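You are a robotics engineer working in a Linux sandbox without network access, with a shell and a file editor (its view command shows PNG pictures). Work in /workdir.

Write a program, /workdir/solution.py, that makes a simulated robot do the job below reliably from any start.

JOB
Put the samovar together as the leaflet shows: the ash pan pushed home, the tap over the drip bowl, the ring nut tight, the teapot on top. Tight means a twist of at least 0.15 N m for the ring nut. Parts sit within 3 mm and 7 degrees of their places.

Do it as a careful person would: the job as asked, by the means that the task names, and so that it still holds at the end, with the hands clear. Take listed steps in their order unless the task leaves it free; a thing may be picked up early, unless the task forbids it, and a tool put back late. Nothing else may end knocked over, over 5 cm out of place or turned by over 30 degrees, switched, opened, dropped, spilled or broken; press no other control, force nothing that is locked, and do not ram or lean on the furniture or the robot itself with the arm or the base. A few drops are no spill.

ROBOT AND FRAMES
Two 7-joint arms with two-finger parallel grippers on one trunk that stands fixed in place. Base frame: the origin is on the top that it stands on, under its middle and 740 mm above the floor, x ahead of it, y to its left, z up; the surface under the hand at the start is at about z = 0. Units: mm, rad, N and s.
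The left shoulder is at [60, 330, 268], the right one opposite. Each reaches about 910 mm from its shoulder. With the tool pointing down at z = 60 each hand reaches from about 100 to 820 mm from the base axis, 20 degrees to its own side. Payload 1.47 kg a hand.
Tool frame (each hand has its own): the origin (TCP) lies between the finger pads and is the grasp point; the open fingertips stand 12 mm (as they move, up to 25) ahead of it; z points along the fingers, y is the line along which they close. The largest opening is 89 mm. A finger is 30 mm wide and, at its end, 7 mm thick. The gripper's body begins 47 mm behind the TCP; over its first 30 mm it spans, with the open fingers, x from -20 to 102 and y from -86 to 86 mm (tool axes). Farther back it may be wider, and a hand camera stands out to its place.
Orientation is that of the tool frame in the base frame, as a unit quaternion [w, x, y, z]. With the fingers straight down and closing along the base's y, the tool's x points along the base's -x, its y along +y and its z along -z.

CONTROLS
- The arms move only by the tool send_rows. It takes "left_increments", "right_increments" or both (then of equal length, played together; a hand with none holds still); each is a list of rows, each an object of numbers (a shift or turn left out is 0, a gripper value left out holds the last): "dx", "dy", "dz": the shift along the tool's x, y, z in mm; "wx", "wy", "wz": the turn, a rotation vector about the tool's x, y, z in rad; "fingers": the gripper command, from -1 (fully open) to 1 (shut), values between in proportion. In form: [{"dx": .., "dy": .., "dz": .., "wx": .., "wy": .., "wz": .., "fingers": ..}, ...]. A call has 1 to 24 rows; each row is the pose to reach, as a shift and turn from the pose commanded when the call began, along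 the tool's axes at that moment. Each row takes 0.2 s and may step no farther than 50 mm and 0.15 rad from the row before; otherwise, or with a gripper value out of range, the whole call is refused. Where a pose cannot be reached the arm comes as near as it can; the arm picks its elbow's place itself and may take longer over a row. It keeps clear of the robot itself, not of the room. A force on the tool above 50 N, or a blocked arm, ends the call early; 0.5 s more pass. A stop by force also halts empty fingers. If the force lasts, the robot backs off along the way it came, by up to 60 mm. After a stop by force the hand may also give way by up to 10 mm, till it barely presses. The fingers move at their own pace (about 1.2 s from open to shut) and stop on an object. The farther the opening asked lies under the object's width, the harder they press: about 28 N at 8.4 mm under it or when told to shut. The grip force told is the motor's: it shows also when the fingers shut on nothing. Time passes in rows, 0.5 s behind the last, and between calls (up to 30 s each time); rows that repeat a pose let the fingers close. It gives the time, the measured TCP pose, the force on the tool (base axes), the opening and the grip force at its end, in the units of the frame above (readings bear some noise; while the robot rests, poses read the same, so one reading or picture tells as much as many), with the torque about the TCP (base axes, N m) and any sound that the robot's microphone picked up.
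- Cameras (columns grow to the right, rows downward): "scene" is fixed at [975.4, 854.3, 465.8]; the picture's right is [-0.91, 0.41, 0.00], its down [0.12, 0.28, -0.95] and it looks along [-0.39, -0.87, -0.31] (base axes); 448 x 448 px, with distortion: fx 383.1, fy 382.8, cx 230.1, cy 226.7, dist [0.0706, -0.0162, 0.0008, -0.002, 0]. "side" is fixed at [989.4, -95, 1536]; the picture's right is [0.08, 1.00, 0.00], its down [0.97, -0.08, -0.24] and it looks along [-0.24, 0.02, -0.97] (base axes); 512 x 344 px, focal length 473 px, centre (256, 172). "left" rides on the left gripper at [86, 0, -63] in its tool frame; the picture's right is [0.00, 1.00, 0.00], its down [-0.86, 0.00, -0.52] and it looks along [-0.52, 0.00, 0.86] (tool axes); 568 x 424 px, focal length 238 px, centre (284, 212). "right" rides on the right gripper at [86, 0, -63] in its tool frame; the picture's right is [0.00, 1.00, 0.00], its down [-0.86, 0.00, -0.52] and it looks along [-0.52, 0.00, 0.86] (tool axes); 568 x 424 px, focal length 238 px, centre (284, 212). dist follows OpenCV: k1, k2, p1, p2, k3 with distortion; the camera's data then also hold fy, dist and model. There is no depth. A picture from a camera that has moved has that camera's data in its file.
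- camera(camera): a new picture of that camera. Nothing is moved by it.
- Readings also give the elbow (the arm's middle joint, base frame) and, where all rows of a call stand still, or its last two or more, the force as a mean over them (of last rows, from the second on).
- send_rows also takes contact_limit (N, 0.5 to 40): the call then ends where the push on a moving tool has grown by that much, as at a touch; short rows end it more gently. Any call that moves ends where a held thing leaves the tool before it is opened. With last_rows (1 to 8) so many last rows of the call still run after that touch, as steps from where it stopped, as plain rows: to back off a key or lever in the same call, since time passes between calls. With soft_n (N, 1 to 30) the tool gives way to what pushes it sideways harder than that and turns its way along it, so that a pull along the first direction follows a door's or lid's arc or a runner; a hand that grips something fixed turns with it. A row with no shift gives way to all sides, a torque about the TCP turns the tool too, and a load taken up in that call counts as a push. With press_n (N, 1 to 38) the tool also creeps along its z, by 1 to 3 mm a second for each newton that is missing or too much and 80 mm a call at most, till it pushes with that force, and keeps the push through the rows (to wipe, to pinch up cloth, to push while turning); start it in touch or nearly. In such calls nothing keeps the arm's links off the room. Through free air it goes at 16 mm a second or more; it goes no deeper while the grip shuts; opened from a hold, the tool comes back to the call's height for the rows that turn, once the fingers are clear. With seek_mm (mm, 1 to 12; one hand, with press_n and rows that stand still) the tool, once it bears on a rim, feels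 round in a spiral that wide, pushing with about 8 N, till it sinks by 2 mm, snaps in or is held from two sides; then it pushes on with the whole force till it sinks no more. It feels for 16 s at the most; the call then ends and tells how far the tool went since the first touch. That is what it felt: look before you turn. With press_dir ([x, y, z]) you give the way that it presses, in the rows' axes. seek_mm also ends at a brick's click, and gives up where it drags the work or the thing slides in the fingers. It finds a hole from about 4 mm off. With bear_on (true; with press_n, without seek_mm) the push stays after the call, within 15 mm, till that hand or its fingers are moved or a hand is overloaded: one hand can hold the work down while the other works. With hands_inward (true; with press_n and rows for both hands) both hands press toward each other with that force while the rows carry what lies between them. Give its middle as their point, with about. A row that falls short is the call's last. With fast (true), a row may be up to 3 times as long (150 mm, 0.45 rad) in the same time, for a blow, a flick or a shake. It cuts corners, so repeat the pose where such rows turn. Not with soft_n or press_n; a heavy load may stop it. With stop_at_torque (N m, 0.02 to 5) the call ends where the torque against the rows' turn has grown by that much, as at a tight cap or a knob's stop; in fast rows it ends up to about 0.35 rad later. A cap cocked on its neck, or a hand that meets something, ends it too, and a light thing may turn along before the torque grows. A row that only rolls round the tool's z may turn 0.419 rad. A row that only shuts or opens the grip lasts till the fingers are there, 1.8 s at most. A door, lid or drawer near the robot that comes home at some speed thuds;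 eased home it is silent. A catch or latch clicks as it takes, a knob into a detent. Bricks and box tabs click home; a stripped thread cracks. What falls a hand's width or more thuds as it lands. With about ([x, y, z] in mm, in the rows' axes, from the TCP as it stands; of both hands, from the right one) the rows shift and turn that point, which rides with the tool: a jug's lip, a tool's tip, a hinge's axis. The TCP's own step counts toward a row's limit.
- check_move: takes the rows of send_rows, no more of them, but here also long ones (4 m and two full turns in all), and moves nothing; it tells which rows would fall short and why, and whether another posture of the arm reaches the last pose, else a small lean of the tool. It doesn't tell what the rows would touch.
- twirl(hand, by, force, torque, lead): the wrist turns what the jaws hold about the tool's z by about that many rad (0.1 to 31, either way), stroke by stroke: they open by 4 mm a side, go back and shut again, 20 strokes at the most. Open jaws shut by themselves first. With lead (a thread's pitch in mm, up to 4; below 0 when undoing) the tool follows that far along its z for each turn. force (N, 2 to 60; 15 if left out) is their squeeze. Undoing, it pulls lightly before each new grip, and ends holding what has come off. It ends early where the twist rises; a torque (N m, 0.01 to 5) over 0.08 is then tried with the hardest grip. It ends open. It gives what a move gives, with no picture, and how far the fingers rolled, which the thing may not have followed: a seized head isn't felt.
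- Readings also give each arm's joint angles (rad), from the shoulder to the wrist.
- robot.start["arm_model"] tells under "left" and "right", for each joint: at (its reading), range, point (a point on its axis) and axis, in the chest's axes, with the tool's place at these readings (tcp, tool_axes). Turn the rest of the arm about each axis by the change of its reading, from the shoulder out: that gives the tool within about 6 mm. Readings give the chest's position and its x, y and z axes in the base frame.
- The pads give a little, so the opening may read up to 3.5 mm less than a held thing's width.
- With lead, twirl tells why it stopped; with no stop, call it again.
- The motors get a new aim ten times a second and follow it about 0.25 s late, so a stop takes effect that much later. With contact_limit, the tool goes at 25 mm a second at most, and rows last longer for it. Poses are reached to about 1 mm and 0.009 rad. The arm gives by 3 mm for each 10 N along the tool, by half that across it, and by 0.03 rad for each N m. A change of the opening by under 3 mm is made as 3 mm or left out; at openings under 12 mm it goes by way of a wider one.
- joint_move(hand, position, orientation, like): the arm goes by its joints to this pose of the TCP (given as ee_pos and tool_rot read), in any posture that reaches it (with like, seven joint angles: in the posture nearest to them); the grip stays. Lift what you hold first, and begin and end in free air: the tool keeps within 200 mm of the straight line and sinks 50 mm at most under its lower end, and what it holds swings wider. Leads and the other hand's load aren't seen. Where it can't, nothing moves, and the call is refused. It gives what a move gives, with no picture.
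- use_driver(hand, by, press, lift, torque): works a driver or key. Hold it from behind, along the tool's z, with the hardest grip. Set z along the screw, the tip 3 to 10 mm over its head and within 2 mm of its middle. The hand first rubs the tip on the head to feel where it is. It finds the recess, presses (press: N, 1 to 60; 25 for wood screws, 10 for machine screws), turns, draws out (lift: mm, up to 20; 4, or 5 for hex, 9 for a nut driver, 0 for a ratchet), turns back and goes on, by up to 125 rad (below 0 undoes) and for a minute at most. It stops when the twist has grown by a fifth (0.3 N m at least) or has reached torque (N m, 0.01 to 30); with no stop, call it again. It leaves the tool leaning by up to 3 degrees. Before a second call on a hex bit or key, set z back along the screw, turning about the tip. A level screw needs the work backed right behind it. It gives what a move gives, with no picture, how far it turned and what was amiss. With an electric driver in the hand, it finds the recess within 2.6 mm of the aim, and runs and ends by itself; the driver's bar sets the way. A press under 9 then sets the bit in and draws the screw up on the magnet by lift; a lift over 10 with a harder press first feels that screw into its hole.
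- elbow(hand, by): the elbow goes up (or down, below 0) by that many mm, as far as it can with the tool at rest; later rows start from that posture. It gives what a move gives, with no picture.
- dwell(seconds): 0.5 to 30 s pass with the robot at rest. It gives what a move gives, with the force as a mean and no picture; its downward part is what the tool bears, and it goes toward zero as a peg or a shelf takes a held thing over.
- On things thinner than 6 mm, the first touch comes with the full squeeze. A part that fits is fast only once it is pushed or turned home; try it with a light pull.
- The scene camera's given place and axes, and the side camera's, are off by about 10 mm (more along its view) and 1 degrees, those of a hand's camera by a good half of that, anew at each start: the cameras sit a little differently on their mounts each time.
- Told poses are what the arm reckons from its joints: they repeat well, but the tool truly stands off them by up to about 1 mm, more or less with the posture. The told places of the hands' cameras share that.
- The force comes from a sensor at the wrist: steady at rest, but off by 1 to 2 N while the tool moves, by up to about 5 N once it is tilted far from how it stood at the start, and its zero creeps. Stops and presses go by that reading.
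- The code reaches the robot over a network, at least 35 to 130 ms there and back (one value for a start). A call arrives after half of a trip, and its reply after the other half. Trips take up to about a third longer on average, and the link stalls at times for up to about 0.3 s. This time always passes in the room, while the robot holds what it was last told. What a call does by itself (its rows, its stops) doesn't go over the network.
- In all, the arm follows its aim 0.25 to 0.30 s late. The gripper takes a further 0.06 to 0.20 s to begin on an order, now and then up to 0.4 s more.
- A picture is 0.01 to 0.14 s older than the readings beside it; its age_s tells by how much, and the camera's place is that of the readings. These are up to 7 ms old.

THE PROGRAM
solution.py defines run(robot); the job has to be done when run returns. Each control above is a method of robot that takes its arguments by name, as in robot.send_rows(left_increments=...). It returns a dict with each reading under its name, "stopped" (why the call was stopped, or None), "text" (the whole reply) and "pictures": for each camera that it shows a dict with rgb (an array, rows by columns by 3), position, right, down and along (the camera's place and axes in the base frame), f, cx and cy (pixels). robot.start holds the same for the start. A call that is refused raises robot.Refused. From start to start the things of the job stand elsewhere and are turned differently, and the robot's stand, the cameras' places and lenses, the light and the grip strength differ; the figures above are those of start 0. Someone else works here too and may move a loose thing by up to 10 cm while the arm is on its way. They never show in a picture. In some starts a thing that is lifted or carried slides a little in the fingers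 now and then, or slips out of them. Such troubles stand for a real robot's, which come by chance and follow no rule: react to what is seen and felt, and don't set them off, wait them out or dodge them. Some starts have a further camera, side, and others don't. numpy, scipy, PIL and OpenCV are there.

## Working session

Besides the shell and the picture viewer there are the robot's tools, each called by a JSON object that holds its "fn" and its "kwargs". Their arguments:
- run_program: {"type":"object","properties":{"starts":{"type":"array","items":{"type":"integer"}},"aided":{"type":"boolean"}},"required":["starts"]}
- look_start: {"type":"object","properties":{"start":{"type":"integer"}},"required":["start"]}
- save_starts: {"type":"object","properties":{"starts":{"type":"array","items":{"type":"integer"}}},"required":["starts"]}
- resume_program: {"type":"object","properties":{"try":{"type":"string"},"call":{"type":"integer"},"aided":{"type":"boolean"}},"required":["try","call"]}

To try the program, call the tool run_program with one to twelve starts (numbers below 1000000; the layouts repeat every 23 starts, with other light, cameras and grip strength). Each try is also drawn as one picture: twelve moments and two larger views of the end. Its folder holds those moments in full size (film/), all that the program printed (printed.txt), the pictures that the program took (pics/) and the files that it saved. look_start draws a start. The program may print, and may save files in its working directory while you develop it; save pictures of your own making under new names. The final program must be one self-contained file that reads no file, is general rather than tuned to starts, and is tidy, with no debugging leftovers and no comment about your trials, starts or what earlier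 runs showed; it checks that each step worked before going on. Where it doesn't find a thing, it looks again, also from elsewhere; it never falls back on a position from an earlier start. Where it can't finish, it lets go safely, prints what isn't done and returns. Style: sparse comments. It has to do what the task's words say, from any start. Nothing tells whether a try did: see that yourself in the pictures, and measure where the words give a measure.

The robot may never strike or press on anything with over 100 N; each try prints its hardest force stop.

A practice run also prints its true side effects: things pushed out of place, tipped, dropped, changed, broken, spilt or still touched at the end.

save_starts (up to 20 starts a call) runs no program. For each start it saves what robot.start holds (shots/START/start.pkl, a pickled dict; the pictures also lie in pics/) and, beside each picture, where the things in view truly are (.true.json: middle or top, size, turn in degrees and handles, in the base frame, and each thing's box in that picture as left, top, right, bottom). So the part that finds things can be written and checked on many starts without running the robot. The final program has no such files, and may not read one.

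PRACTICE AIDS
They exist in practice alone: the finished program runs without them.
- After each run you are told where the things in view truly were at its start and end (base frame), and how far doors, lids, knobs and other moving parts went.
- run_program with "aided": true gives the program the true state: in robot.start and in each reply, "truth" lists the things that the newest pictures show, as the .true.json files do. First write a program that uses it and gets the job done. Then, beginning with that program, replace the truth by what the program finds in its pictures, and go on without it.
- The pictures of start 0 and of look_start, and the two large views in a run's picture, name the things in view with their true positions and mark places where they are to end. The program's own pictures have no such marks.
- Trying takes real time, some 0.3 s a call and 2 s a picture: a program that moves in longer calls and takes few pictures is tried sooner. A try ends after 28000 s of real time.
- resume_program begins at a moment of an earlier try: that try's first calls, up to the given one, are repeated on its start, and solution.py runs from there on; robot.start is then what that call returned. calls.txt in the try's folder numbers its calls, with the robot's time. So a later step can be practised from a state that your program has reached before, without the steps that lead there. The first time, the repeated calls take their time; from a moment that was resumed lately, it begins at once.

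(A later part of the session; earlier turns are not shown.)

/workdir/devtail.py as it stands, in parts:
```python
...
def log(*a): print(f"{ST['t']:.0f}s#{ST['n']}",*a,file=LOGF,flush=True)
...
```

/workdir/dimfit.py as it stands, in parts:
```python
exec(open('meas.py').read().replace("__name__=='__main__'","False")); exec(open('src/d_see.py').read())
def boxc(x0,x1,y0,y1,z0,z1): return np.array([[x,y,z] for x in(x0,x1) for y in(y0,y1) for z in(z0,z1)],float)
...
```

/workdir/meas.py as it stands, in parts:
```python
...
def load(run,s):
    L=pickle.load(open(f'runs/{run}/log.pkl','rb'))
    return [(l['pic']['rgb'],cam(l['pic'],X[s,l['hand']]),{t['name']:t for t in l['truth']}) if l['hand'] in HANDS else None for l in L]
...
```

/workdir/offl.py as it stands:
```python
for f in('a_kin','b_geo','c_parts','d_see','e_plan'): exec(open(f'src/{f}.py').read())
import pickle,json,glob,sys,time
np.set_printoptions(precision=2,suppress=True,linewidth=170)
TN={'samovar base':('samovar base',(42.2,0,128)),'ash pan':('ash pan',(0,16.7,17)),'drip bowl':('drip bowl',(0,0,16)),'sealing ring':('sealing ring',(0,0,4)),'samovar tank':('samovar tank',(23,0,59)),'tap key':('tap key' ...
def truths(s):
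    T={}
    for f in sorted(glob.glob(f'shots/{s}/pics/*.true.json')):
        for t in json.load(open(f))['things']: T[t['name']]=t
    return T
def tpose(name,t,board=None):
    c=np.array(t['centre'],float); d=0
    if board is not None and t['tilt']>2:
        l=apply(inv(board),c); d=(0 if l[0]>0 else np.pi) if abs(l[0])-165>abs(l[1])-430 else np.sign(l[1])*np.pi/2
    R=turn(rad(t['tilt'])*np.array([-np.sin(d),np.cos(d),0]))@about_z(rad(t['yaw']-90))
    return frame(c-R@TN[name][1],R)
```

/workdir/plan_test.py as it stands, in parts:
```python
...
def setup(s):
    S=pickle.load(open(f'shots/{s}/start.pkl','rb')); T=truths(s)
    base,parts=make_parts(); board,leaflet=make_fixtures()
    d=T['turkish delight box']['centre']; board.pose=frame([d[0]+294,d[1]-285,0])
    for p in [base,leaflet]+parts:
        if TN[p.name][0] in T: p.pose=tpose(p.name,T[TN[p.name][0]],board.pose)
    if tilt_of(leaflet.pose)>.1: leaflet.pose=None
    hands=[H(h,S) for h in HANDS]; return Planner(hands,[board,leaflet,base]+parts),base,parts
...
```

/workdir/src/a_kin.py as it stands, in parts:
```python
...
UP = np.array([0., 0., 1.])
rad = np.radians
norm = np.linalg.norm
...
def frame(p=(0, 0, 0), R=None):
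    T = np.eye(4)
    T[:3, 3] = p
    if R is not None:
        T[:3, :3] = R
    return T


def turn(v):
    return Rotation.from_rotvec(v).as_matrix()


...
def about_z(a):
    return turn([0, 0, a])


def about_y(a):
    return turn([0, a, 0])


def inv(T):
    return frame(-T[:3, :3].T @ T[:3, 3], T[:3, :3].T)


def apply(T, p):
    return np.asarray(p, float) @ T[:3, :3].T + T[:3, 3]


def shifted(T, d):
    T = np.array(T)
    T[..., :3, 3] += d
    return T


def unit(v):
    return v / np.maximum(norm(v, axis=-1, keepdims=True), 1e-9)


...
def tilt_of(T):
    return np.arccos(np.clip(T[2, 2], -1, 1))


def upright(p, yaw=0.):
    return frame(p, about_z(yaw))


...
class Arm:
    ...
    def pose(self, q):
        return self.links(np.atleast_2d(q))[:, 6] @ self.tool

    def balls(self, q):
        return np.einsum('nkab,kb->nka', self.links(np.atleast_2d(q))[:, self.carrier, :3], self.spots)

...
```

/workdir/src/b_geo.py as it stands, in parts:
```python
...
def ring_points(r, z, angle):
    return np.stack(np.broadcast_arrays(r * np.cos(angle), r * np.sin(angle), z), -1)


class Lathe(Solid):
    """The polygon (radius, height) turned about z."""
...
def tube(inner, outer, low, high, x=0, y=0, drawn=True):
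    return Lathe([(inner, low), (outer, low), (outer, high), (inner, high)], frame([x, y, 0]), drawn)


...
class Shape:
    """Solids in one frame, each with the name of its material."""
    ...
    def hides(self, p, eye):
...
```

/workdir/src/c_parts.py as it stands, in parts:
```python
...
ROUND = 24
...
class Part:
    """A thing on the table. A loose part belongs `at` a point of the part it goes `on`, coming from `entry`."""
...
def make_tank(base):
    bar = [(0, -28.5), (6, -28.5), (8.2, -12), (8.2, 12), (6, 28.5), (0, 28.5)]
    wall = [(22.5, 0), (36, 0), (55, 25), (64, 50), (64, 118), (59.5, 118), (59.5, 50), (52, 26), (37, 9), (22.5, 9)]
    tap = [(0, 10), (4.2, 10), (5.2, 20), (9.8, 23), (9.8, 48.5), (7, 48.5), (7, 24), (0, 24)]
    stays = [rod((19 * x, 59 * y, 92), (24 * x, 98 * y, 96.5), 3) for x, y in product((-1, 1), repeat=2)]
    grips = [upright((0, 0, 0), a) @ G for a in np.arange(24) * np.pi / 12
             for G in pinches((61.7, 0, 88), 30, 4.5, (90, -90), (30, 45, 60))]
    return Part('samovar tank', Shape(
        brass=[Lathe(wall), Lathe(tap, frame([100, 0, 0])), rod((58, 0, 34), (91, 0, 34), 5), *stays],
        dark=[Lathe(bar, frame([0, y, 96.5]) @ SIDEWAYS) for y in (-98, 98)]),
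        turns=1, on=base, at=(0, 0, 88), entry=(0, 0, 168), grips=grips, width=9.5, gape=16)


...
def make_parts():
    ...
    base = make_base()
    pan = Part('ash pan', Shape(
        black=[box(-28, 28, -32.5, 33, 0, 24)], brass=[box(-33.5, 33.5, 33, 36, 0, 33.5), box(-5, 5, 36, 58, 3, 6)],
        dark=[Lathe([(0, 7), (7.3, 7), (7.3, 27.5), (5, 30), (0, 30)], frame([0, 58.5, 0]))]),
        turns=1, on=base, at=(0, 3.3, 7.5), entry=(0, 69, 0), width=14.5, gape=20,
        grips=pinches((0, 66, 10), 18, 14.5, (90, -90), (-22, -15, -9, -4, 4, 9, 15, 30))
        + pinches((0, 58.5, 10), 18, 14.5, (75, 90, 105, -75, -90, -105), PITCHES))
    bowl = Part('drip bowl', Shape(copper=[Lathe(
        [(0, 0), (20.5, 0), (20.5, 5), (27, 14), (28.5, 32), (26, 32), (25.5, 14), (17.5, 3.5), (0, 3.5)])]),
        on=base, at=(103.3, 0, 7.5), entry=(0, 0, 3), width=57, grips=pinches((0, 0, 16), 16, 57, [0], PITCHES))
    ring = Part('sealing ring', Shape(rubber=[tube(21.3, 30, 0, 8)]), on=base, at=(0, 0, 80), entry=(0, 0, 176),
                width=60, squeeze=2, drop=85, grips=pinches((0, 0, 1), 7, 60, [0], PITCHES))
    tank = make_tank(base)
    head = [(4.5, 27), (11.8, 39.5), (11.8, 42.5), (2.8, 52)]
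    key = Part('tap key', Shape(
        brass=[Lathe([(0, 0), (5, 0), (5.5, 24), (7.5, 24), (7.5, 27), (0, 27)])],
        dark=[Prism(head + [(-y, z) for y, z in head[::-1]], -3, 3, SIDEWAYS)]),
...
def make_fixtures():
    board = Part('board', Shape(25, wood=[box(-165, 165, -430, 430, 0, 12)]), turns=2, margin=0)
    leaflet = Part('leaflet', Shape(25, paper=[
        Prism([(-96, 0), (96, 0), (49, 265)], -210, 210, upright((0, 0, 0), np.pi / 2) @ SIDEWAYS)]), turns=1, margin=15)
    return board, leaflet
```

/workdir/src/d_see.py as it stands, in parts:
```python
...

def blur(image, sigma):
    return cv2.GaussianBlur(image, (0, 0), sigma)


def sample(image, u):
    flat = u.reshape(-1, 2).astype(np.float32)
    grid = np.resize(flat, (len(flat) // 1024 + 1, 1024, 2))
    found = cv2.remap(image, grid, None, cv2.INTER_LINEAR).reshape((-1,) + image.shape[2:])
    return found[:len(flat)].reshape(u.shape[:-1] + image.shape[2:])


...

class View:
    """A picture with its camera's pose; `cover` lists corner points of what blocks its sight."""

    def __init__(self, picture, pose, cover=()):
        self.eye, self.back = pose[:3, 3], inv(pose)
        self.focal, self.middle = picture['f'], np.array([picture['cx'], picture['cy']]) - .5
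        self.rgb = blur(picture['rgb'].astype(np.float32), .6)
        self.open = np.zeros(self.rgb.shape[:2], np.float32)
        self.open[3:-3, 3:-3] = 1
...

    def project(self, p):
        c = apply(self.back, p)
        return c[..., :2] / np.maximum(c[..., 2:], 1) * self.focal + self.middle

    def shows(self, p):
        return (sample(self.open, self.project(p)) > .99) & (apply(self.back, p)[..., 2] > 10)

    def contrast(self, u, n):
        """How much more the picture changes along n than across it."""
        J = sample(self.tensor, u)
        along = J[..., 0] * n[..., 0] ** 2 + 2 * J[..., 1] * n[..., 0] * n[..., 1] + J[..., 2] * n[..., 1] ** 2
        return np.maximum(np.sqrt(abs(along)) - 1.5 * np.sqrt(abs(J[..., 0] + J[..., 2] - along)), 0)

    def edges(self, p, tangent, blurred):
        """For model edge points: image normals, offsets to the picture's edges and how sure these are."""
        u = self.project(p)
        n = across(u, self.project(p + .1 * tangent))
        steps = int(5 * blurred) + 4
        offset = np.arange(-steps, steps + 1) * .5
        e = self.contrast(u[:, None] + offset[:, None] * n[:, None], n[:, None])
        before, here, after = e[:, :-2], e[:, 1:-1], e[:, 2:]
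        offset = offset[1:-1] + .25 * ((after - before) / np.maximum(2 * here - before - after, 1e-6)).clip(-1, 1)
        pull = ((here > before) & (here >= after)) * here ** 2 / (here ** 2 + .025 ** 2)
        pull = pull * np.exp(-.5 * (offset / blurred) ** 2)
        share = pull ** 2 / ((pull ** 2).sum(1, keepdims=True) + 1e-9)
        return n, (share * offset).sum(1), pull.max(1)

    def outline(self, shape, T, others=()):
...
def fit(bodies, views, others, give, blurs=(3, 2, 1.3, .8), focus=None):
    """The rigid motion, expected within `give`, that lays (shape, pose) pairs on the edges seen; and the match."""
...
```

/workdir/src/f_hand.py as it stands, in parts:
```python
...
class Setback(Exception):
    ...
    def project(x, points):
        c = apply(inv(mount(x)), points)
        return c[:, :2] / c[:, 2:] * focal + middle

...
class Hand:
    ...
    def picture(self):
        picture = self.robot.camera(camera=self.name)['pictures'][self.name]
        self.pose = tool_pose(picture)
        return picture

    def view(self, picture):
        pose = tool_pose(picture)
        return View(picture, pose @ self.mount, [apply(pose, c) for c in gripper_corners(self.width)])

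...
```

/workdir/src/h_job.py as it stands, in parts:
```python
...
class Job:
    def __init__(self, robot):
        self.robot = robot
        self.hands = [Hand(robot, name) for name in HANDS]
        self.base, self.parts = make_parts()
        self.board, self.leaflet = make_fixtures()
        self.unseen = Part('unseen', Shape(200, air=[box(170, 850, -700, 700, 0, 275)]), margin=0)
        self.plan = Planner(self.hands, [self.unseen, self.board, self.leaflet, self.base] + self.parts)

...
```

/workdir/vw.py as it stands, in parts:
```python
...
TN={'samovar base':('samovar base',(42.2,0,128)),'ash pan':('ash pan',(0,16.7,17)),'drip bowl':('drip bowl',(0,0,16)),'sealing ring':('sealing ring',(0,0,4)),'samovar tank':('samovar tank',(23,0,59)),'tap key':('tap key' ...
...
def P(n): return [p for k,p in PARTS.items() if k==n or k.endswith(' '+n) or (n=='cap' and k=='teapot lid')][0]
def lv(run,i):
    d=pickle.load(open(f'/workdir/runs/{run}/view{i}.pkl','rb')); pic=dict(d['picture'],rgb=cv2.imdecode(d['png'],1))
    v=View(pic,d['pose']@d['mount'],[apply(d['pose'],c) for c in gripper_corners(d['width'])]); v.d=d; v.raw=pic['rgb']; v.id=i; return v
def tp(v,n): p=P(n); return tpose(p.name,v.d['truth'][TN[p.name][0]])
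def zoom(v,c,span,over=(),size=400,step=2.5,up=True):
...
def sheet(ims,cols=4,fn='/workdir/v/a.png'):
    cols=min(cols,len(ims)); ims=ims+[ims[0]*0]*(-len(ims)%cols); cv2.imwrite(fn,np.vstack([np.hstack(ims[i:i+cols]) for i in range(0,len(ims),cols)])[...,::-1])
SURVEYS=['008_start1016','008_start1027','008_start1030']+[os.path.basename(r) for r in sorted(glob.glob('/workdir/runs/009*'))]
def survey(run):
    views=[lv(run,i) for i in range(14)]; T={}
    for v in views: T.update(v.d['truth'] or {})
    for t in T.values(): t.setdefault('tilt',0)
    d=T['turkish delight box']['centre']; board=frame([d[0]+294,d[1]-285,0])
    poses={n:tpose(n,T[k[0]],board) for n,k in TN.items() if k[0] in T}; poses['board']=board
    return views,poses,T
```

```bash
cd /workdir; python3 - <<'E'
s=open('src/d_see.py').read()
a=s.index("class View:"); b=s.index("    def project(self, p):")
s=s[:a]+'''def edge_tensor(rgb, mask):
    grey = rgb.mean(2)
    mixed = np.dstack([grey, blur(rgb @ np.float32([[1, 0], [-1, .8], [0, -.8]]), .7)])
    scale = mask[..., None] / 8 / (blur(grey, 3)[..., None] + 30)
    gx, gy = cv2.Sobel(mixed, -1, 1, 0) * scale, cv2.Sobel(mixed, -1, 0, 1) * scale
    return np.dstack([(gx * gx).sum(2), (gx * gy).sum(2), (gy * gy).sum(2)])


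def contrast(J, n):
    """How much more the picture changes along n than across it."""
    along = J[..., 0] * n[..., 0] ** 2 + 2 * J[..., 1] * n[..., 0] * n[..., 1] + J[..., 2] * n[..., 1] ** 2
    return np.maximum(np.sqrt(abs(along)) - 1.5 * np.sqrt(abs(J[..., 0] + J[..., 2] - along)), 0)


def edginess(change):
    return change ** 2 / (change ** 2 + .025 ** 2)


def tones(rgb):
    """Log ratios of red to green and green to blue, and log brightness."""
    c = np.log(rgb + 8)
    return np.stack([c[..., 0] - c[..., 1], c[..., 1] - c[..., 2], c.mean(-1)], -1)


def likeness(tone, material):
    usual, scatter = np.float32(COLOURS[material])
    return np.exp(-.5 * (((tone - usual) / scatter) ** 2).sum(-1))


class View:
    """A picture with its camera's pose; `cover` lists corner points of what blocks its sight."""

    def __init__(self, picture, pose, cover=()):
        self.eye, self.back = pose[:3, 3], inv(pose)
        self.focal, self.middle = picture['f'], np.array([picture['cx'], picture['cy']]) - .5
        self.rgb = blur(picture['rgb'].astype(np.float32), .6)
        self.open = np.zeros(self.rgb.shape[:2], np.float32)
        self.open[3:-3, 3:-3] = 1
        for corners in cover:
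            cv2.fillConvexPoly(self.open, cv2.convexHull(self.project(corners).round().astype(np.int32)), 0)
        self.open = cv2.erode(self.open, np.ones((5, 5)))
        self.tensor = edge_tensor(self.rgb, self.open)

'''+s[b:]
a=s.index("    def contrast(self, u, n):"); b=s.index("    def edges(self")
s=s[:a]+s[b:]
s=s.replace("e = self.contrast(u[:, None] + offset[:, None] * n[:, None], n[:, None])","e = contrast(sample(self.tensor, u[:, None] + offset[:, None] * n[:, None]), n[:, None])")
s=s.replace("""        pull = ((here > before) & (here >= after)) * here ** 2 / (here ** 2 + .025 ** 2)
        pull = pull * np.exp(-.5 * (offset / blurred) ** 2)
""","""        pull = ((here > before) & (here >= after)) * edginess(here) * np.exp(-.5 * (offset / blurred) ** 2)
""")
s=s.replace('''def blur(image''','''# usual tones and their scatter
COLOURS = {'dark': [(.27, .27, 3.95), (.14, .2, .35)], 'black': [(.18, .14, 3.5), (.14, .16, .45)],
           'brass': [(.3, .8, 4.7), (.17, .25, .8)], 'copper': [(.62, .48, 4.55), (.2, .22, .8)],
           'china': [(.08, .11, 5.25), (.1, .11, .45)], 'steel': [(.08, .12, 4.9), (.1, .11, .8)],
           'rubber': [(.82, .28, 4.7), (.25, .16, .6)], 'wood': [(.25, .33, 4.8), (.12, .12, .45)]}


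def blur(image''')
open('src/d_see.py','w').write(s)
s=open('src/c_parts.py').read()
s=s.replace("paper=[","china=[")
s=s.replace("        brass=[Lathe(wall), Lathe(tap","        steel=[Lathe(wall)], brass=[Lathe(tap")
s=s.replace("    return board, leaflet","    stand = Part('key stand', Shape(wood=[tube(5.5, 12, 0, 16)]))\n    return board, leaflet, stand")
open('src/c_parts.py','w').write(s)
E
sed -i 's/board,leaflet=make_fixtures()/board,leaflet,stand=make_fixtures()/' plan_test.py
cat > src/e_find.py <<'E'


# ---------------------------------------------------------------- searching

DIRECTIONS = 8
GRID = 3.5


class TopView:
    """A view turned to look straight down, as layers of edge directions and colours; rows run along x."""
    half = 230

    def __init__(self, view):
        self.eye, self.focal = view.eye, view.focal
        slope = np.arange(-self.half, self.half + 1) / view.focal
        rays = np.stack([*np.meshgrid(slope, slope, indexing='ij'), np.full((len(slope),) * 2, -1)], -1)
        rgb, shown = sample(view.rgb, view.project(view.eye + 100 * rays)), view.shows(view.eye + 100 * rays)
        self.weight = np.float32(shown * (1 - norm(rays[..., :2], axis=2) / slope[-1]).clip(0, .5))
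        tensor, tone = edge_tensor(rgb, np.float32(shown)), tones(rgb)
        self.layers = {name: likeness(tone, name) for name in COLOURS}
        for k in range(DIRECTIONS):
            a = np.pi * k / DIRECTIONS
            edge = edginess(contrast(tensor, np.float32([np.cos(a), -np.sin(a)])))
            self.layers[k] = blur(cv2.dilate(edge, np.ones((3, 3))), .7)
        self.layers = {key: np.float16((layer - blur(layer, 14) * (.3 if key in COLOURS else .8)) * self.weight)
                       for key, layer in self.layers.items()}

    def read(self, layer, point, xs, ys):
        scale = self.focal / max(self.eye[2] - point[2], 1)
        i, j = (((along + point[k] - self.eye[k]) * scale + self.half + .5).astype(int).clip(0, 2 * self.half)
                for k, along in enumerate((xs, ys)))
        return layer[i][:, j]


def thinned(items, count):
    return np.random.default_rng(0).permutation(len(items))[:count]


def marks(shape, T):
    """Points of the shape seen from above, each with the layer it should show in and its weight."""
    eye = apply(inv(T), apply(T, shape.centre) + 500 * UP)
    p, tangent, weight = shape.outline(eye, max(2, shape.radius / 10))
    tangent = tangent @ T[:3, :3].T
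    k = np.round(np.arctan2(tangent[:, 1], tangent[:, 0]) / np.pi * DIRECTIONS).astype(int) % DIRECTIONS
    edges = thinned(p, 60)
    top = np.flatnonzero(shape.facing @ T[2, :3] > .3)
    top = top[~shape.hides(shape.skin[top] + .5 * shape.facing[top], eye)]
    top = top[thinned(top, 20)]
    return ([(apply(T, p[i]), k[i], weight[i] / weight[edges].sum()) for i in edges]
            + [(apply(T, shape.skin[i]), shape.material[i], .4 / len(top)) for i in top])


def scan(shape, stances, tops, area):
    """Slide each stance over the area (x from, x to, y from, y to); yields the poses that stand out, best first."""
    xs, ys = np.arange(*area[:2], GRID), np.arange(*area[2:], GRID)
    best, which = np.zeros((len(xs), len(ys))), np.zeros((len(xs), len(ys)), int)
    for n, T in enumerate(stances):
        score, seen, spots = 0 * best, 0 * best + .4, marks(shape, T)
        for top in tops:
            near = tuple(slice(*np.searchsorted(along, top.eye[k] + np.array([-1, 1]) * (top.eye[2] + shape.radius)))
                         for k, along in enumerate((xs, ys)))
            x, y = xs[near[0]], ys[near[1]]
            score[near] += sum(np.float32(w) * top.read(top.layers[key], p, x, y) for p, key, w in spots)
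            seen[near] += np.mean([top.read(top.weight, p, x, y) for p, *_ in spots[::8]], 0)
        which[score / seen > best] = n
        best = np.maximum(best, score / seen)
    while best.max() > 0:
        i, j = np.unravel_index(best.argmax(), best.shape)
        yield best[i, j], shifted(stances[which[i, j]], [xs[i], ys[j], 0])
        best[np.hypot(xs[:, None] - xs[i], ys - ys[j]) < 8 + shape.radius / 4] = 0
E
git init -q . 2>/dev/null; mv src/e_plan.py src/f_plan.py; mv src/f_hand.py src/g_hand.py; sed -i "s/'e_plan'/'f_plan'/" offl.py
sed -i 's/self.board, self.leaflet = make_fixtures()/self.board, self.leaflet, self.stand = make_fixtures()/; s/self.board, self.leaflet, self.base\]/self.board, self.leaflet, self.stand, self.base]/' src/h_job.py; rm -rf .git
cat > t.py <<'E'
from vw import *
np.set_printoptions(precision=2)
for run in SURVEYS[int(sys.argv[1])::int(sys.argv[2])]:
    t0=time.time(); views,poses,T=survey(run); tops=[TopView(v) for v in views]; out=[]; t1=time.time()
    for n,p in PARTS.items():
        z=0 if n in('board','leaflet') else 12
        yaws=[0] if p.turns==ROUND else range(-12,13,3) if n=='leaflet' else [0] if n=='board' else range(0,360//p.turns,15)
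        st=[upright((0,0,z),rad(a)) for a in yaws]
        b=poses['board'][:3,3]
        area=(400,750,-300,300) if n=='board' else (150,400,-600,200) if n=='leaflet' else (b[0]-240,b[0]+220,b[1]-540,b[1]+540)
        c=list(islice(scan(p.shape,st,tops,area),30))
        if n not in poses: out.append(f"stand {c[0][0]:.2f} {c[0][1][:2,3]-b[:2]}"); continue
        d=[norm(apply(x,p.shape.centre)[:2]-apply(poses[n],p.shape.centre)[:2]) for s,x in c]; k=next((i for i,x in enumerate(d) if x<14),None)
        out.append(f"{n[-5:]}:{'*' if tilt_of(poses[n])>.05 else ''}{k}"+(f" {100*c[k][0]:.0f}/{100*c[int(k==0)][0]:.0f}" if k is not None else ''))
    print(run[-4:],' '.join(out),f'{t1-t0:.0f} {time.time()-t1:.0f}s',flush=True)
E
export OMP_NUM_THREADS=1 OPENBLAS_NUM_THREADS=1; (python3 t.py 0 2 > o1.txt 2>&1 & python3 t.py 1 2 > o2.txt 2>&1; wait); cat o1.txt o2.txt
```

```text
1016  base:0 78/42 h pan:0 70/33  bowl:0 72/55  ring:0 85/65  tank:0 54/27 p key:0 55/43 k lid:0 74/36 g nut:0 80/70 crown:0 72/49 eapot:0 74/33 fuser:0 74/49 t lid:0 82/48 board:0 58/58 aflet:0 50/44 stand 0.64 [ 106.5 -221.5] 3 17s
1030  base:0 68/41 h pan:0 70/31  bowl:0 73/53  ring:0 94/61  tank:0 50/26 p key:0 57/42 k lid:0 70/30 g nut:1 77/78 crown:0 72/53 eapot:0 69/32 fuser:0 71/49 t lid:0 84/52 board:0 60/48 aflet:0 51/44 stand 0.55 [ 106.5 -221.5] 3 19s
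1013  base:0 75/42 h pan:0 55/31  bowl:*1 54/57  ring:0 91/64  tank:0 47/26 p key:0 55/44 k lid:0 74/34 g nut:0 75/73 crown:0 70/52 eapot:0 66/35 fuser:0 70/51 t lid:0 85/49 board:0 58/52 aflet:0 45/43 stand 0.55 [ 106.5 -221.5] 3 18s
1017  base:0 73/37 h pan:0 74/31  bowl:*2 48/54  ring:0 81/61  tank:0 45/24 p key:0 59/40 k lid:0 65/35 g nut:0 75/67 crown:0 69/46 eapot:0 76/33 fuser:0 70/48 t lid:0 70/48 board:0 53/45 aflet:0 53/49 stand 0.54 [ 106.5 -221.5] 3 17s
1021  base:0 69/41 h pan:0 61/30  bowl:0 77/49  ring:*0 77/59  tank:0 44/23 p key:0 52/39 k lid:*0 68/32 g nut:1 64/70 crown:0 60/47 eapot:0 69/33 fuser:0 69/50 t lid:0 85/48 board:0 54/46 aflet:*None stand 0.51 [ 15.5 202. ] 3 17s
1026  base:0 57/40 h pan:0 68/31  bowl:*5 46/56  ring:0 90/63  tank:0 51/24 p key:0 54/44 k lid:0 77/33 g nut:0 77/72 crown:*0 55/52 eapot:0 69/32 fuser:0 77/48 t lid:0 84/48 board:0 61/55 aflet:0 54/44 stand 0.61 [ 106.5 -221.5] 3 17s
1033  base:0 65/44 h pan:0 57/31  bowl:0 75/53  ring:0 90/60  tank:0 47/24 p key:1 41/41 k lid:0 71/33 g nut:0 72/71 crown:0 70/51 eapot:0 72/35 fuser:0 74/49 t lid:0 73/46 board:0 52/46 aflet:0 49/41 stand 0.55 [ 113.5 -218. ] 3 17s
1027  base:0 75/42 h pan:0 70/33  bowl:0 75/57  ring:0 101/55  tank:0 47/25 p key:0 58/44 k lid:0 73/35 g nut:2 61/81 crown:0 70/51 eapot:0 66/32 fuser:0 81/47 t lid:0 79/50 board:0 64/56 aflet:0 48/42 stand 0.63 [ 113.5 -218. ] 3 17s
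1012  base:0 75/41 h pan:0 66/31  bowl:0 81/54  ring:*0 81/56  tank:0 49/25 p key:0 54/44 k lid:0 68/34 g nut:*0 68/67 crown:0 72/54 eapot:0 69/33 fuser:0 70/52 t lid:0 84/48 board:0 60/51 aflet:0 49/43 stand 0.62 [ 106.5 -221.5] 3 19s
1014  base:0 68/41 h pan:0 62/38  bowl:*2 43/53  ring:0 76/53  tank:None p key:0 57/40 k lid:0 71/33 g nut:None crown:0 60/51 eapot:0 73/33 fuser:0 71/44 t lid:*0 53/44 board:0 43/35 aflet:*None stand 0.44 [ 12. 132.] 3 18s
1019  base:0 75/40 h pan:0 64/32  bowl:*1 54/55  ring:*0 79/64  tank:0 48/23 p key:0 63/44 k lid:0 72/33 g nut:0 79/64 crown:0 69/49 eapot:0 66/34 fuser:0 68/50 t lid:0 84/47 board:0 58/50 aflet:6 39/42 stand 0.56 [ 106.5 -221.5] 3 17s
1023  base:0 74/37 h pan:0 62/30  bowl:0 83/52  ring:*0 81/64  tank:0 45/25 p key:0 57/39 k lid:0 77/34 g nut:1 70/71 crown:*1 41/52 eapot:0 63/33 fuser:0 80/50 t lid:0 80/49 board:0 63/56 aflet:1 47/49 stand 0.58 [ 106.5 -221.5] 3 17s
1031  base:0 50/36 h pan:0 59/30  bowl:0 75/63  ring:0 87/70  tank:0 47/23 p key:0 56/40 k lid:*0 69/36 g nut:0 87/72 crown:*0 53/43 eapot:0 71/31 fuser:0 75/47 t lid:0 87/50 board:0 61/57 aflet:0 43/39 stand 0.65 [ 106.5 -221.5] 3 17s
```

```bash
cd /workdir; cat >> src/e_find.py <<'E'


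def resting(shape, R, floor):
    """The shape turned by R, with its middle over the origin and its lowest point on the floor."""
    return frame([*-(R @ shape.centre)[:2], floor - (shape.skin @ R[2]).min()], R)


def stances(part, fallen=False):
    """Ways in which a part may stand on the board or lean over its edge; or else lie."""
    yaws = [about_z(a) for a in np.arange(0, 2 * np.pi / part.turns, np.pi / 12)]
    if fallen:
        rolls = yaws[::3]
        ways = [about_z(a) @ about_y(np.pi / 2) @ R for a in np.arange(16) * np.pi / 8 for R in rolls]
        return [resting(part.shape, R, 12) for R in ways + [about_y(np.pi) @ R for R in yaws]]
    leans = [turn(ring_points(.45, 0, k * np.pi / 2)) for k in range(4 * (part.turns == ROUND))]
    return [resting(part.shape, R, 12) for R in yaws] + [resting(part.shape, R, 0) for R in leans]


def overlaps(part, T, other):
    """Whether the part at T would be in, over or under the other thing."""
    p = apply(inv(other.pose) @ T, part.balls[:, :3])
    eyes = apply(inv(other.pose), apply(T, part.shape.centre) + [2000 * UP, -2000 * UP])
    return np.mean(other.shape.hides(p, eyes[0]) | other.shape.hides(p, eyes[1])) > .3


def nearest_views(views, p, count):
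    seeing = [view for view in views if view.shows(p + 15 * np.r_[np.eye(3), -np.eye(3)]).all()]
    return sorted(seeing, key=lambda view: norm((view.eye - p) * [1, 1, .5]))[:count]


def colour_match(shape, T, views):
    found = [0]
    for view in views:
        eye = apply(inv(T), view.eye)
        k = np.flatnonzero((unit(eye - shape.skin) * shape.facing).sum(1) > .4)
        k = k[thinned(k, 150)]
        k = k[~shape.hides(shape.skin[k] + .5 * shape.facing[k], eye) & view.shows(apply(T, shape.skin[k]))]
        tone = tones(sample(view.rgb, view.project(apply(T, shape.skin[k])))) if len(k) else []
        found += [likeness(t, material) for t, material in zip(tone, shape.material[k])]
    return np.mean(found)
E
cat > t.py <<'E'
from vw import *
np.set_printoptions(precision=1)
for run in SURVEYS[int(sys.argv[1])::int(sys.argv[2])]:
    t0=time.time(); views,poses,T=survey(run); tops=[TopView(v) for v in views]; out=[]; t1=time.time()
    for n,p in PARTS.items():
        if n not in poses: continue
        st=stances(p)
        if n=='board': st=[upright((0,0,0),rad(a)) for a in(-3,-1.5,0,1.5,3)]
        if n=='leaflet': st=[upright((0,0,0),rad(a)) for a in range(-14,15,2)]
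        b=poses['board'][:3,3]
        area=(400,750,-300,300) if n=='board' else (150,400,-600,200) if n=='leaflet' else (b[0]-240,b[0]+220,b[1]-540,b[1]+540)
        R=[]
        for s,x in islice(scan(p.shape,st,tops,area),6 if p.shape.radius<55 or p.shape.radius>200 else 2):
            vs=nearest_views(views,apply(x,p.shape.centre),4) if p.shape.radius<200 else views
            M,m=fit([(p.shape,x)],vs,[],(8,8,5,.2,.2,.3) if p.shape.radius<200 else (20,20,.5,.002,.002,.1)); x=M@x; e=apply(x,p.shape.centre)-apply(poses[n],p.shape.centre)
            R.append((norm(e),m,colour_match(p.shape,x,vs),s,np.degrees(tilt_of(x)-tilt_of(poses[n]))))
        g=[r for r in R if r[0]<6]; f=[r for r in R if r[0]>=6]; F=lambda r:'%.0f,%.0f'%(100*r[1],100*r[2]); K=lambda r:r[1]+.3*r[2]
        out.append(f"{n[-4:]}{'*' if tilt_of(poses[n])>.05 else ''}:"+(F(max(g,key=K))+'(%.0f)'%max(g,key=K)[0] if g else 'NONE')+'/'+(F(max(f,key=K)) if f else ''))
    print(run[-4:],' '.join(out),f'{time.time()-t1:.0f}s',flush=True)
E
export OMP_NUM_THREADS=1 OPENBLAS_NUM_THREADS=1; (python3 t.py 0 2 > o1.txt 2>&1 & python3 t.py 1 2 > o2.txt 2>&1; wait); cat o1.txt o2.txt
```

```text
1016 base:57,49(2)/35,33  pan:62,60(2)/35,55 bowl:59,34(2)/52,36 ring:77,81(2)/71,0 tank:55,41(2)/50,39  key:57,41(3)/30,36  lid:72,66(3)/19,42  nut:69,56(2)/57,34 rown:58,54(2)/47,50 apot:61,76(2)/17,64 user:69,65(3)/55,15  lid:68,83(3)/45,6 oard:48,57(1)/36,54 flet:44,60(5)/31,63 27s
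1030 base:58,51(2)/39,38  pan:69,62(1)/28,62 bowl:63,38(0)/50,41 ring:80,78(1)/72,0 tank:55,41(1)/52,40  key:56,45(0)/28,20  lid:73,69(2)/15,48  nut:64,55(1)/60,29 rown:58,54(2)/48,53 apot:63,73(1)/12,55 user:71,55(0)/53,5  lid:81,77(1)/46,3 oard:61,60(1)/42,54 flet:45,65(3)/30,66 27s
1013 base:58,55(2)/41,38  pan:63,61(1)/31,46 bowl*:NONE/52,35 ring:78,81(1)/71,0 tank:56,38(1)/50,36  key:56,49(1)/30,16  lid:73,72(1)/17,46  nut:74,47(1)/53,25 rown:59,47(2)/42,44 apot:62,68(1)/7,55 user:61,74(1)/49,65  lid:80,73(1)/37,25 oard:56,50(1)/37,44 flet:NONE/32,56 29s
1017 base:60,55(1)/39,40  pan:68,60(1)/36,54 bowl*:NONE/50,37 ring:72,69(2)/58,0 tank:52,41(1)/47,41  key:55,58(2)/27,32  lid:73,63(2)/17,40  nut:70,47(1)/50,37 rown:66,46(1)/48,44 apot:65,74(1)/9,62 user:56,61(1)/52,77  lid:74,80(1)/52,11 oard:59,53(1)/44,50 flet:39,69(1)/23,70 28s
1021 base:56,51(2)/37,32  pan:69,63(2)/27,46 bowl:53,35(3)/45,37 ring*:74,75(2)/62,0 tank:53,48(2)/49,46  key:57,46(2)/26,26  lid*:77,67(2)/15,33  nut:64,45(2)/44,30 rown:52,46(2)/34,42 apot:61,72(3)/7,63 user:62,60(2)/39,45  lid:82,82(2)/41,8 oard:49,55(2)/38,51 flet*:NONE/15,68 27s
1026 base:57,51(2)/38,39  pan:64,57(1)/23,45 bowl*:58,35(2)/53,42 ring:78,80(1)/70,0 tank:58,38(1)/51,35  key:67,48(1)/34,31  lid:74,74(2)/20,44  nut:75,60(1)/59,20 rown*:64,38(1)/31,61 apot:57,70(1)/17,61 user:71,69(1)/42,35  lid:83,80(0)/44,7 oard:56,50(1)/39,50 flet:43,59(3)/29,59 28s
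1033 base:55,62(2)/36,39  pan:55,61(2)/30,49 bowl:53,43(3)/47,45 ring:69,82(1)/54,0 tank:51,47(2)/49,47  key:49,47(1)/23,23  lid:64,70(0)/14,61  nut:60,53(1)/45,28 rown:49,55(1)/36,54 apot:49,78(3)/12,71 user:61,67(3)/47,67  lid:58,80(2)/41,2 oard:49,53(5)/39,54 flet:38,73(2)/21,70 26s
1027 base:58,57(1)/16,40  pan:54,65(2)/28,60 bowl:50,44(1)/47,32 ring:75,86(1)/63,0 tank:54,38(1)/50,37  key:56,48(1)/29,23  lid:62,73(1)/17,47  nut:54,41(3)/51,29 rown:58,53(2)/28,68 apot:60,69(1)/17,62 user:67,67(1)/52,63  lid:76,74(1)/37,23 oard:NONE/57,52 flet:40,56(5)/28,57 28s
1012 base:59,53(1)/40,40  pan:63,62(2)/25,52 bowl:55,47(1)/43,44 ring*:69,77(1)/66,0 tank:56,50(3)/53,49  key:59,42(1)/26,38  lid:69,69(2)/12,42  nut*:68,61(1)/51,8 rown:65,51(1)/51,46 apot:55,67(2)/11,57 user:58,58(1)/39,57  lid:84,74(1)/40,8 oard:53,55(1)/35,53 flet:37,65(2)/24,62 28s
1014 base:50,60(3)/35,33  pan:60,61(2)/32,52 bowl*:55,39(4)/42,33 ring:68,77(2)/68,0 tank:NONE/12,62  key:54,50(2)/22,45  lid:65,73(2)/16,51  nut:NONE/54,36 rown:43,56(6)/39,53 apot:57,78(1)/13,59 user:62,63(2)/36,58  lid*:51,68(2)/26,63 oard:47,41(2)/37,43 flet*:NONE/9,71 29s
1019 base:56,57(1)/38,36  pan:60,55(2)/31,50 bowl*:NONE/51,34 ring*:70,71(1)/60,15 tank:53,38(1)/50,37  key:51,50(2)/28,17  lid:68,62(2)/17,56  nut:73,49(1)/43,26 rown:55,45(1)/46,43 apot:49,51(3)/10,66 user:60,61(1)/37,34  lid:77,63(1)/38,23 oard:58,44(1)/47,37 flet:40,50(3)/22,48 29s
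1023 base:62,52(1)/43,34  pan:62,67(1)/31,54 bowl:50,55(3)/51,28 ring*:72,75(1)/64,0 tank:56,38(1)/52,38  key:56,37(1)/33,27  lid:65,68(1)/17,36  nut:76,39(0)/50,23 rown*:60,35(2)/27,56 apot:59,69(2)/11,87 user:63,71(1)/47,67  lid:70,77(2)/34,26 oard:59,52(1)/44,47 flet:38,51(2)/26,52 27s
1031 base:57,41(2)/37,33  pan:64,63(2)/32,56 bowl:58,39(2)/50,46 ring:70,78(2)/57,15 tank:55,39(1)/50,37  key:49,44(2)/25,42  lid*:77,59(1)/19,37  nut:77,54(1)/54,22 rown*:58,35(1)/29,55 apot:64,70(2)/12,67 user:61,64(2)/42,61  lid:86,77(2)/39,18 oard:61,52(2)/45,51 flet:45,53(2)/30,27 27s
```

```bash
cd /workdir; cat >> vw.py <<'E'
def closeups(name,runs=None,maxd=260,loose=True):
    """(run,i,dist,elev) of logged views that show the part near"""
    out=[]; p=P(name)
    for r in runs or sorted(glob.glob('/workdir/runs/008*')):
        r=os.path.basename(r)
        for i in range(14,400):
            f=f'/workdir/runs/{r}/view{i}.pkl'
            if not os.path.exists(f): break
            d=pickle.load(open(f,'rb')); t=(d['truth'] or {}).get(TN[p.name][0])
            if not t or t.get('tilt',0)>1 or (loose and t['centre'][2]>75): continue
            C=d['pose']@d['mount']; c=apply(inv(C),t['centre'])
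            if norm(c)<maxd and abs(c[0])<.7*c[2] and -.6*c[2]<c[1]<.2*c[2] and d['load']!=p.name: out.append((r,i,round(norm(c)),round(np.degrees(np.arcsin(unit(C[:3,3]-t['centre'])[2])))))
    return out
E
cat > t.py <<'E'
from vw import *
ims=[]
for n,span in(('bowl',90),('crown',110),('teapot',175)):
    c=sorted(closeups(n),key=lambda x:x[3]); p=P(n); print(n,len(c),[x[3] for x in c])
    for r,i,_,_ in (c[0],c[len(c)//3]):
        v=lv(r,i); T=tp(v,n); M,m=fit([(p.shape,T)],[v],[],(3,3,.5,.003,.003,.05)); T=M@T
        ims+=[zoom(v,apply(T,p.shape.centre),span,size=300),zoom(v,apply(T,p.shape.centre),span,[(p.shape,T)],size=300)]
sheet(ims,4)
E
python3 t.py
```

```text
bowl 32 [47, 48, 50, 52, 54, 55, 55, 55, 56, 56, 56, 60, 62, 64, 66, 67, 68, 68, 69, 69, 70, 70, 71, 72, 72, 74, 75, 75, 78, 85, 85, 85]
crown 15 [45, 51, 54, 55, 56, 59, 60, 60, 60, 67, 68, 69, 70, 70, 71]
teapot 14 [37, 45, 50, 54, 55, 56, 57, 69, 70, 70, 70, 80, 80, 81]
```

View /workdir/v/a.png

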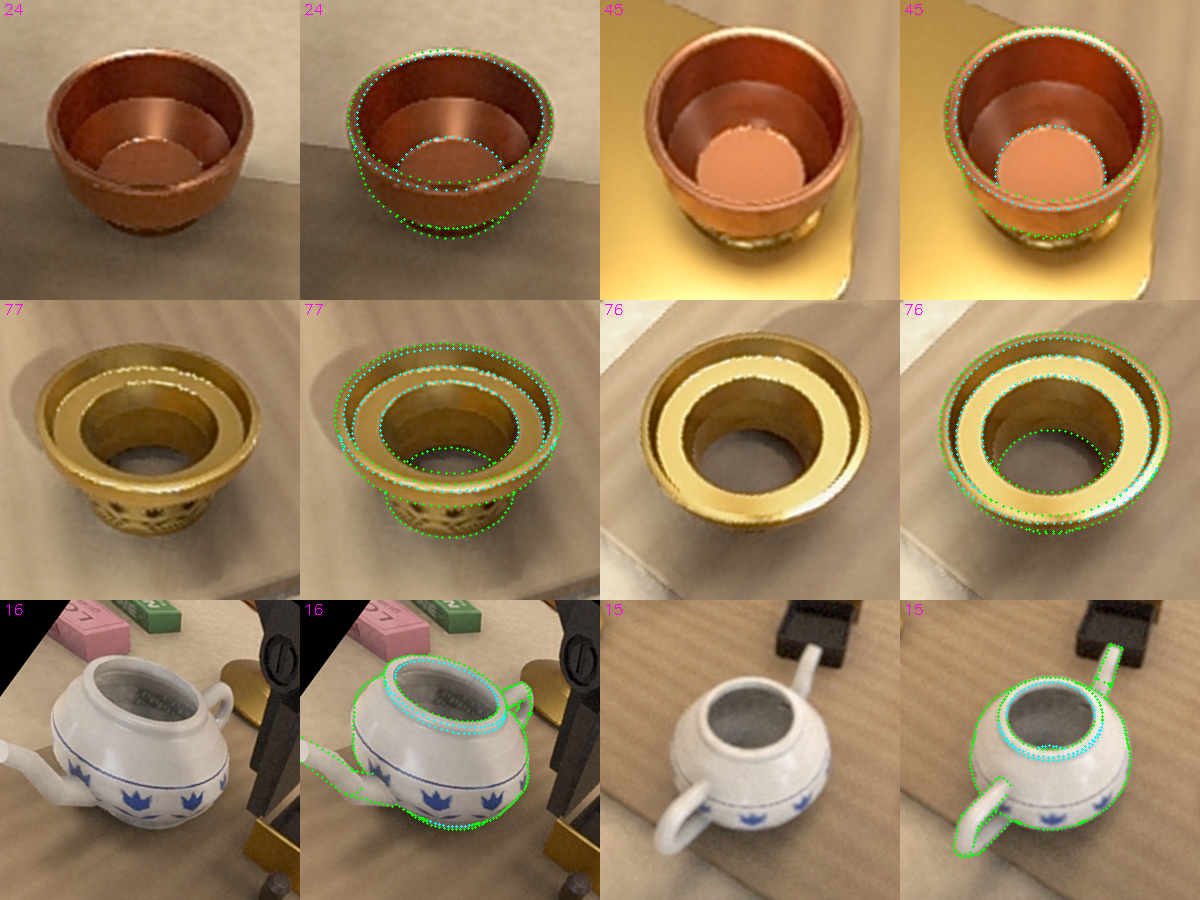

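```bash
cd /workdir; sed -i 's/(26, 32), (25.5, 14), (17.5, 3.5), (0, 3.5)/(26, 32), (25.8, 14), (17.5, 4), (0, 4)/' src/c_parts.py; cat > t.py <<'E'
from vw import *
ims=[]
for run,n,span in(('009_start1013','drip bowl',110),('009_start1019','drip bowl',110),('009_start1013','leaflet',620),('008_start1027','board',1000)):
    views,poses,T=survey(run); tops=[TopView(v) for v in views]; p=PARTS[n]; st=stances(p); b=poses['board'][:3,3]
    if n=='board': st=[upright((0,0,0),rad(a)) for a in(-3,-1.5,0,1.5,3)]
    if n=='leaflet': st=[upright((0,0,0),rad(a)) for a in range(-14,15,2)]
    area=(400,750,-300,300) if n=='board' else (150,400,-600,200) if n=='leaflet' else (b[0]-240,b[0]+220,b[1]-540,b[1]+540)
    c=apply(poses[n],p.shape.centre); C=list(islice(scan(p.shape,st,tops,area),6)); print(n,[(round(s,2),(apply(x,p.shape.centre)-c).round().tolist()) for s,x in C])
    s,x=min(C,key=lambda a:norm(apply(a[1],p.shape.centre)-c))
    vs=nearest_views(views,apply(x,p.shape.centre),4) if p.shape.radius<200 else views
    M,m=fit([(p.shape,x)],vs,[],(8,8,5,.2,.2,.3) if p.shape.radius<200 else (20,20,.5,.002,.002,.1)); y=M@x
    print(m,apply(y,p.shape.centre)-c,np.degrees([tilt_of(x),tilt_of(y),tilt_of(poses[n])]),y[:3,2].round(2).tolist())
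    for v in (vs[:2] if p.shape.radius<200 else [views[8],views[9]]): ims.append(zoom(v,c,span,[(p.shape,y)],size=300,step=span/50,up=False))
sheet(ims,4)
E
python3 t.py
```

```text
drip bowl [(np.float64(0.67), [-92.0, -317.0, -2.0]), (np.float64(0.67), [6.0, -2.0, -2.0]), (np.float64(0.65), [-67.0, -86.0, -2.0]), (np.float64(0.54), [-305.0, 414.0, 4.0]), (np.float64(0.5), [-270.0, -362.0, 4.0]), (np.float64(0.42), [-95.0, 173.0, -2.0])]
0.366808935709351 [ 6.  -0.3 -5.8] [25.8 19.1 29. ] [-0.32, -0.09, 0.94]
drip bowl [(np.float64(0.7), [-68.0, -498.0, -2.0]), (np.float64(0.67), [8.0, -1.0, -2.0]), (np.float64(0.6), [-6.0, -250.0, -2.0]), (np.float64(0.54), [-208.0, 244.0, 4.0]), (np.float64(0.49), [-275.0, -561.0, -2.0]), (np.float64(0.4), [-44.0, 104.0, 4.0])]
0.3326008096752188 [ 6.8 -0.3 -2. ] [25.8 19.2 34. ] [-0.33, 0.0, 0.94]
leaflet [(np.float64(0.46), [-1.0, -9.0, -0.0]), (np.float64(0.43), [59.0, 92.0, -0.0]), (np.float64(0.41), [59.0, -62.0, -0.0]), (np.float64(0.41), [-8.0, -93.0, -0.0]), (np.float64(0.41), [62.0, 166.0, -0.0]), (np.float64(0.38), [24.0, 233.0, -1.0])]
0.31754070472885826 [-5.1 -4.4 -1. ] [0. 0. 0.] [-0.0, 0.0, 1.0]
board [(np.float64(0.64), [6.0, 4.0, 0.0]), (np.float64(0.56), [6.0, -125.0, 0.0]), (np.float64(0.47), [6.0, 162.0, 0.0]), (np.float64(0.39), [6.0, 386.0, 0.0]), (np.float64(0.26), [84.0, 274.0, 0.0]), (np.float64(0.25), [199.0, 4.0, 0.0])]
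0.5677051494795634 [ 5.9  4.2 -0.6] [0.  0.2 0. ] [0.0, -0.0, 1.0]
```

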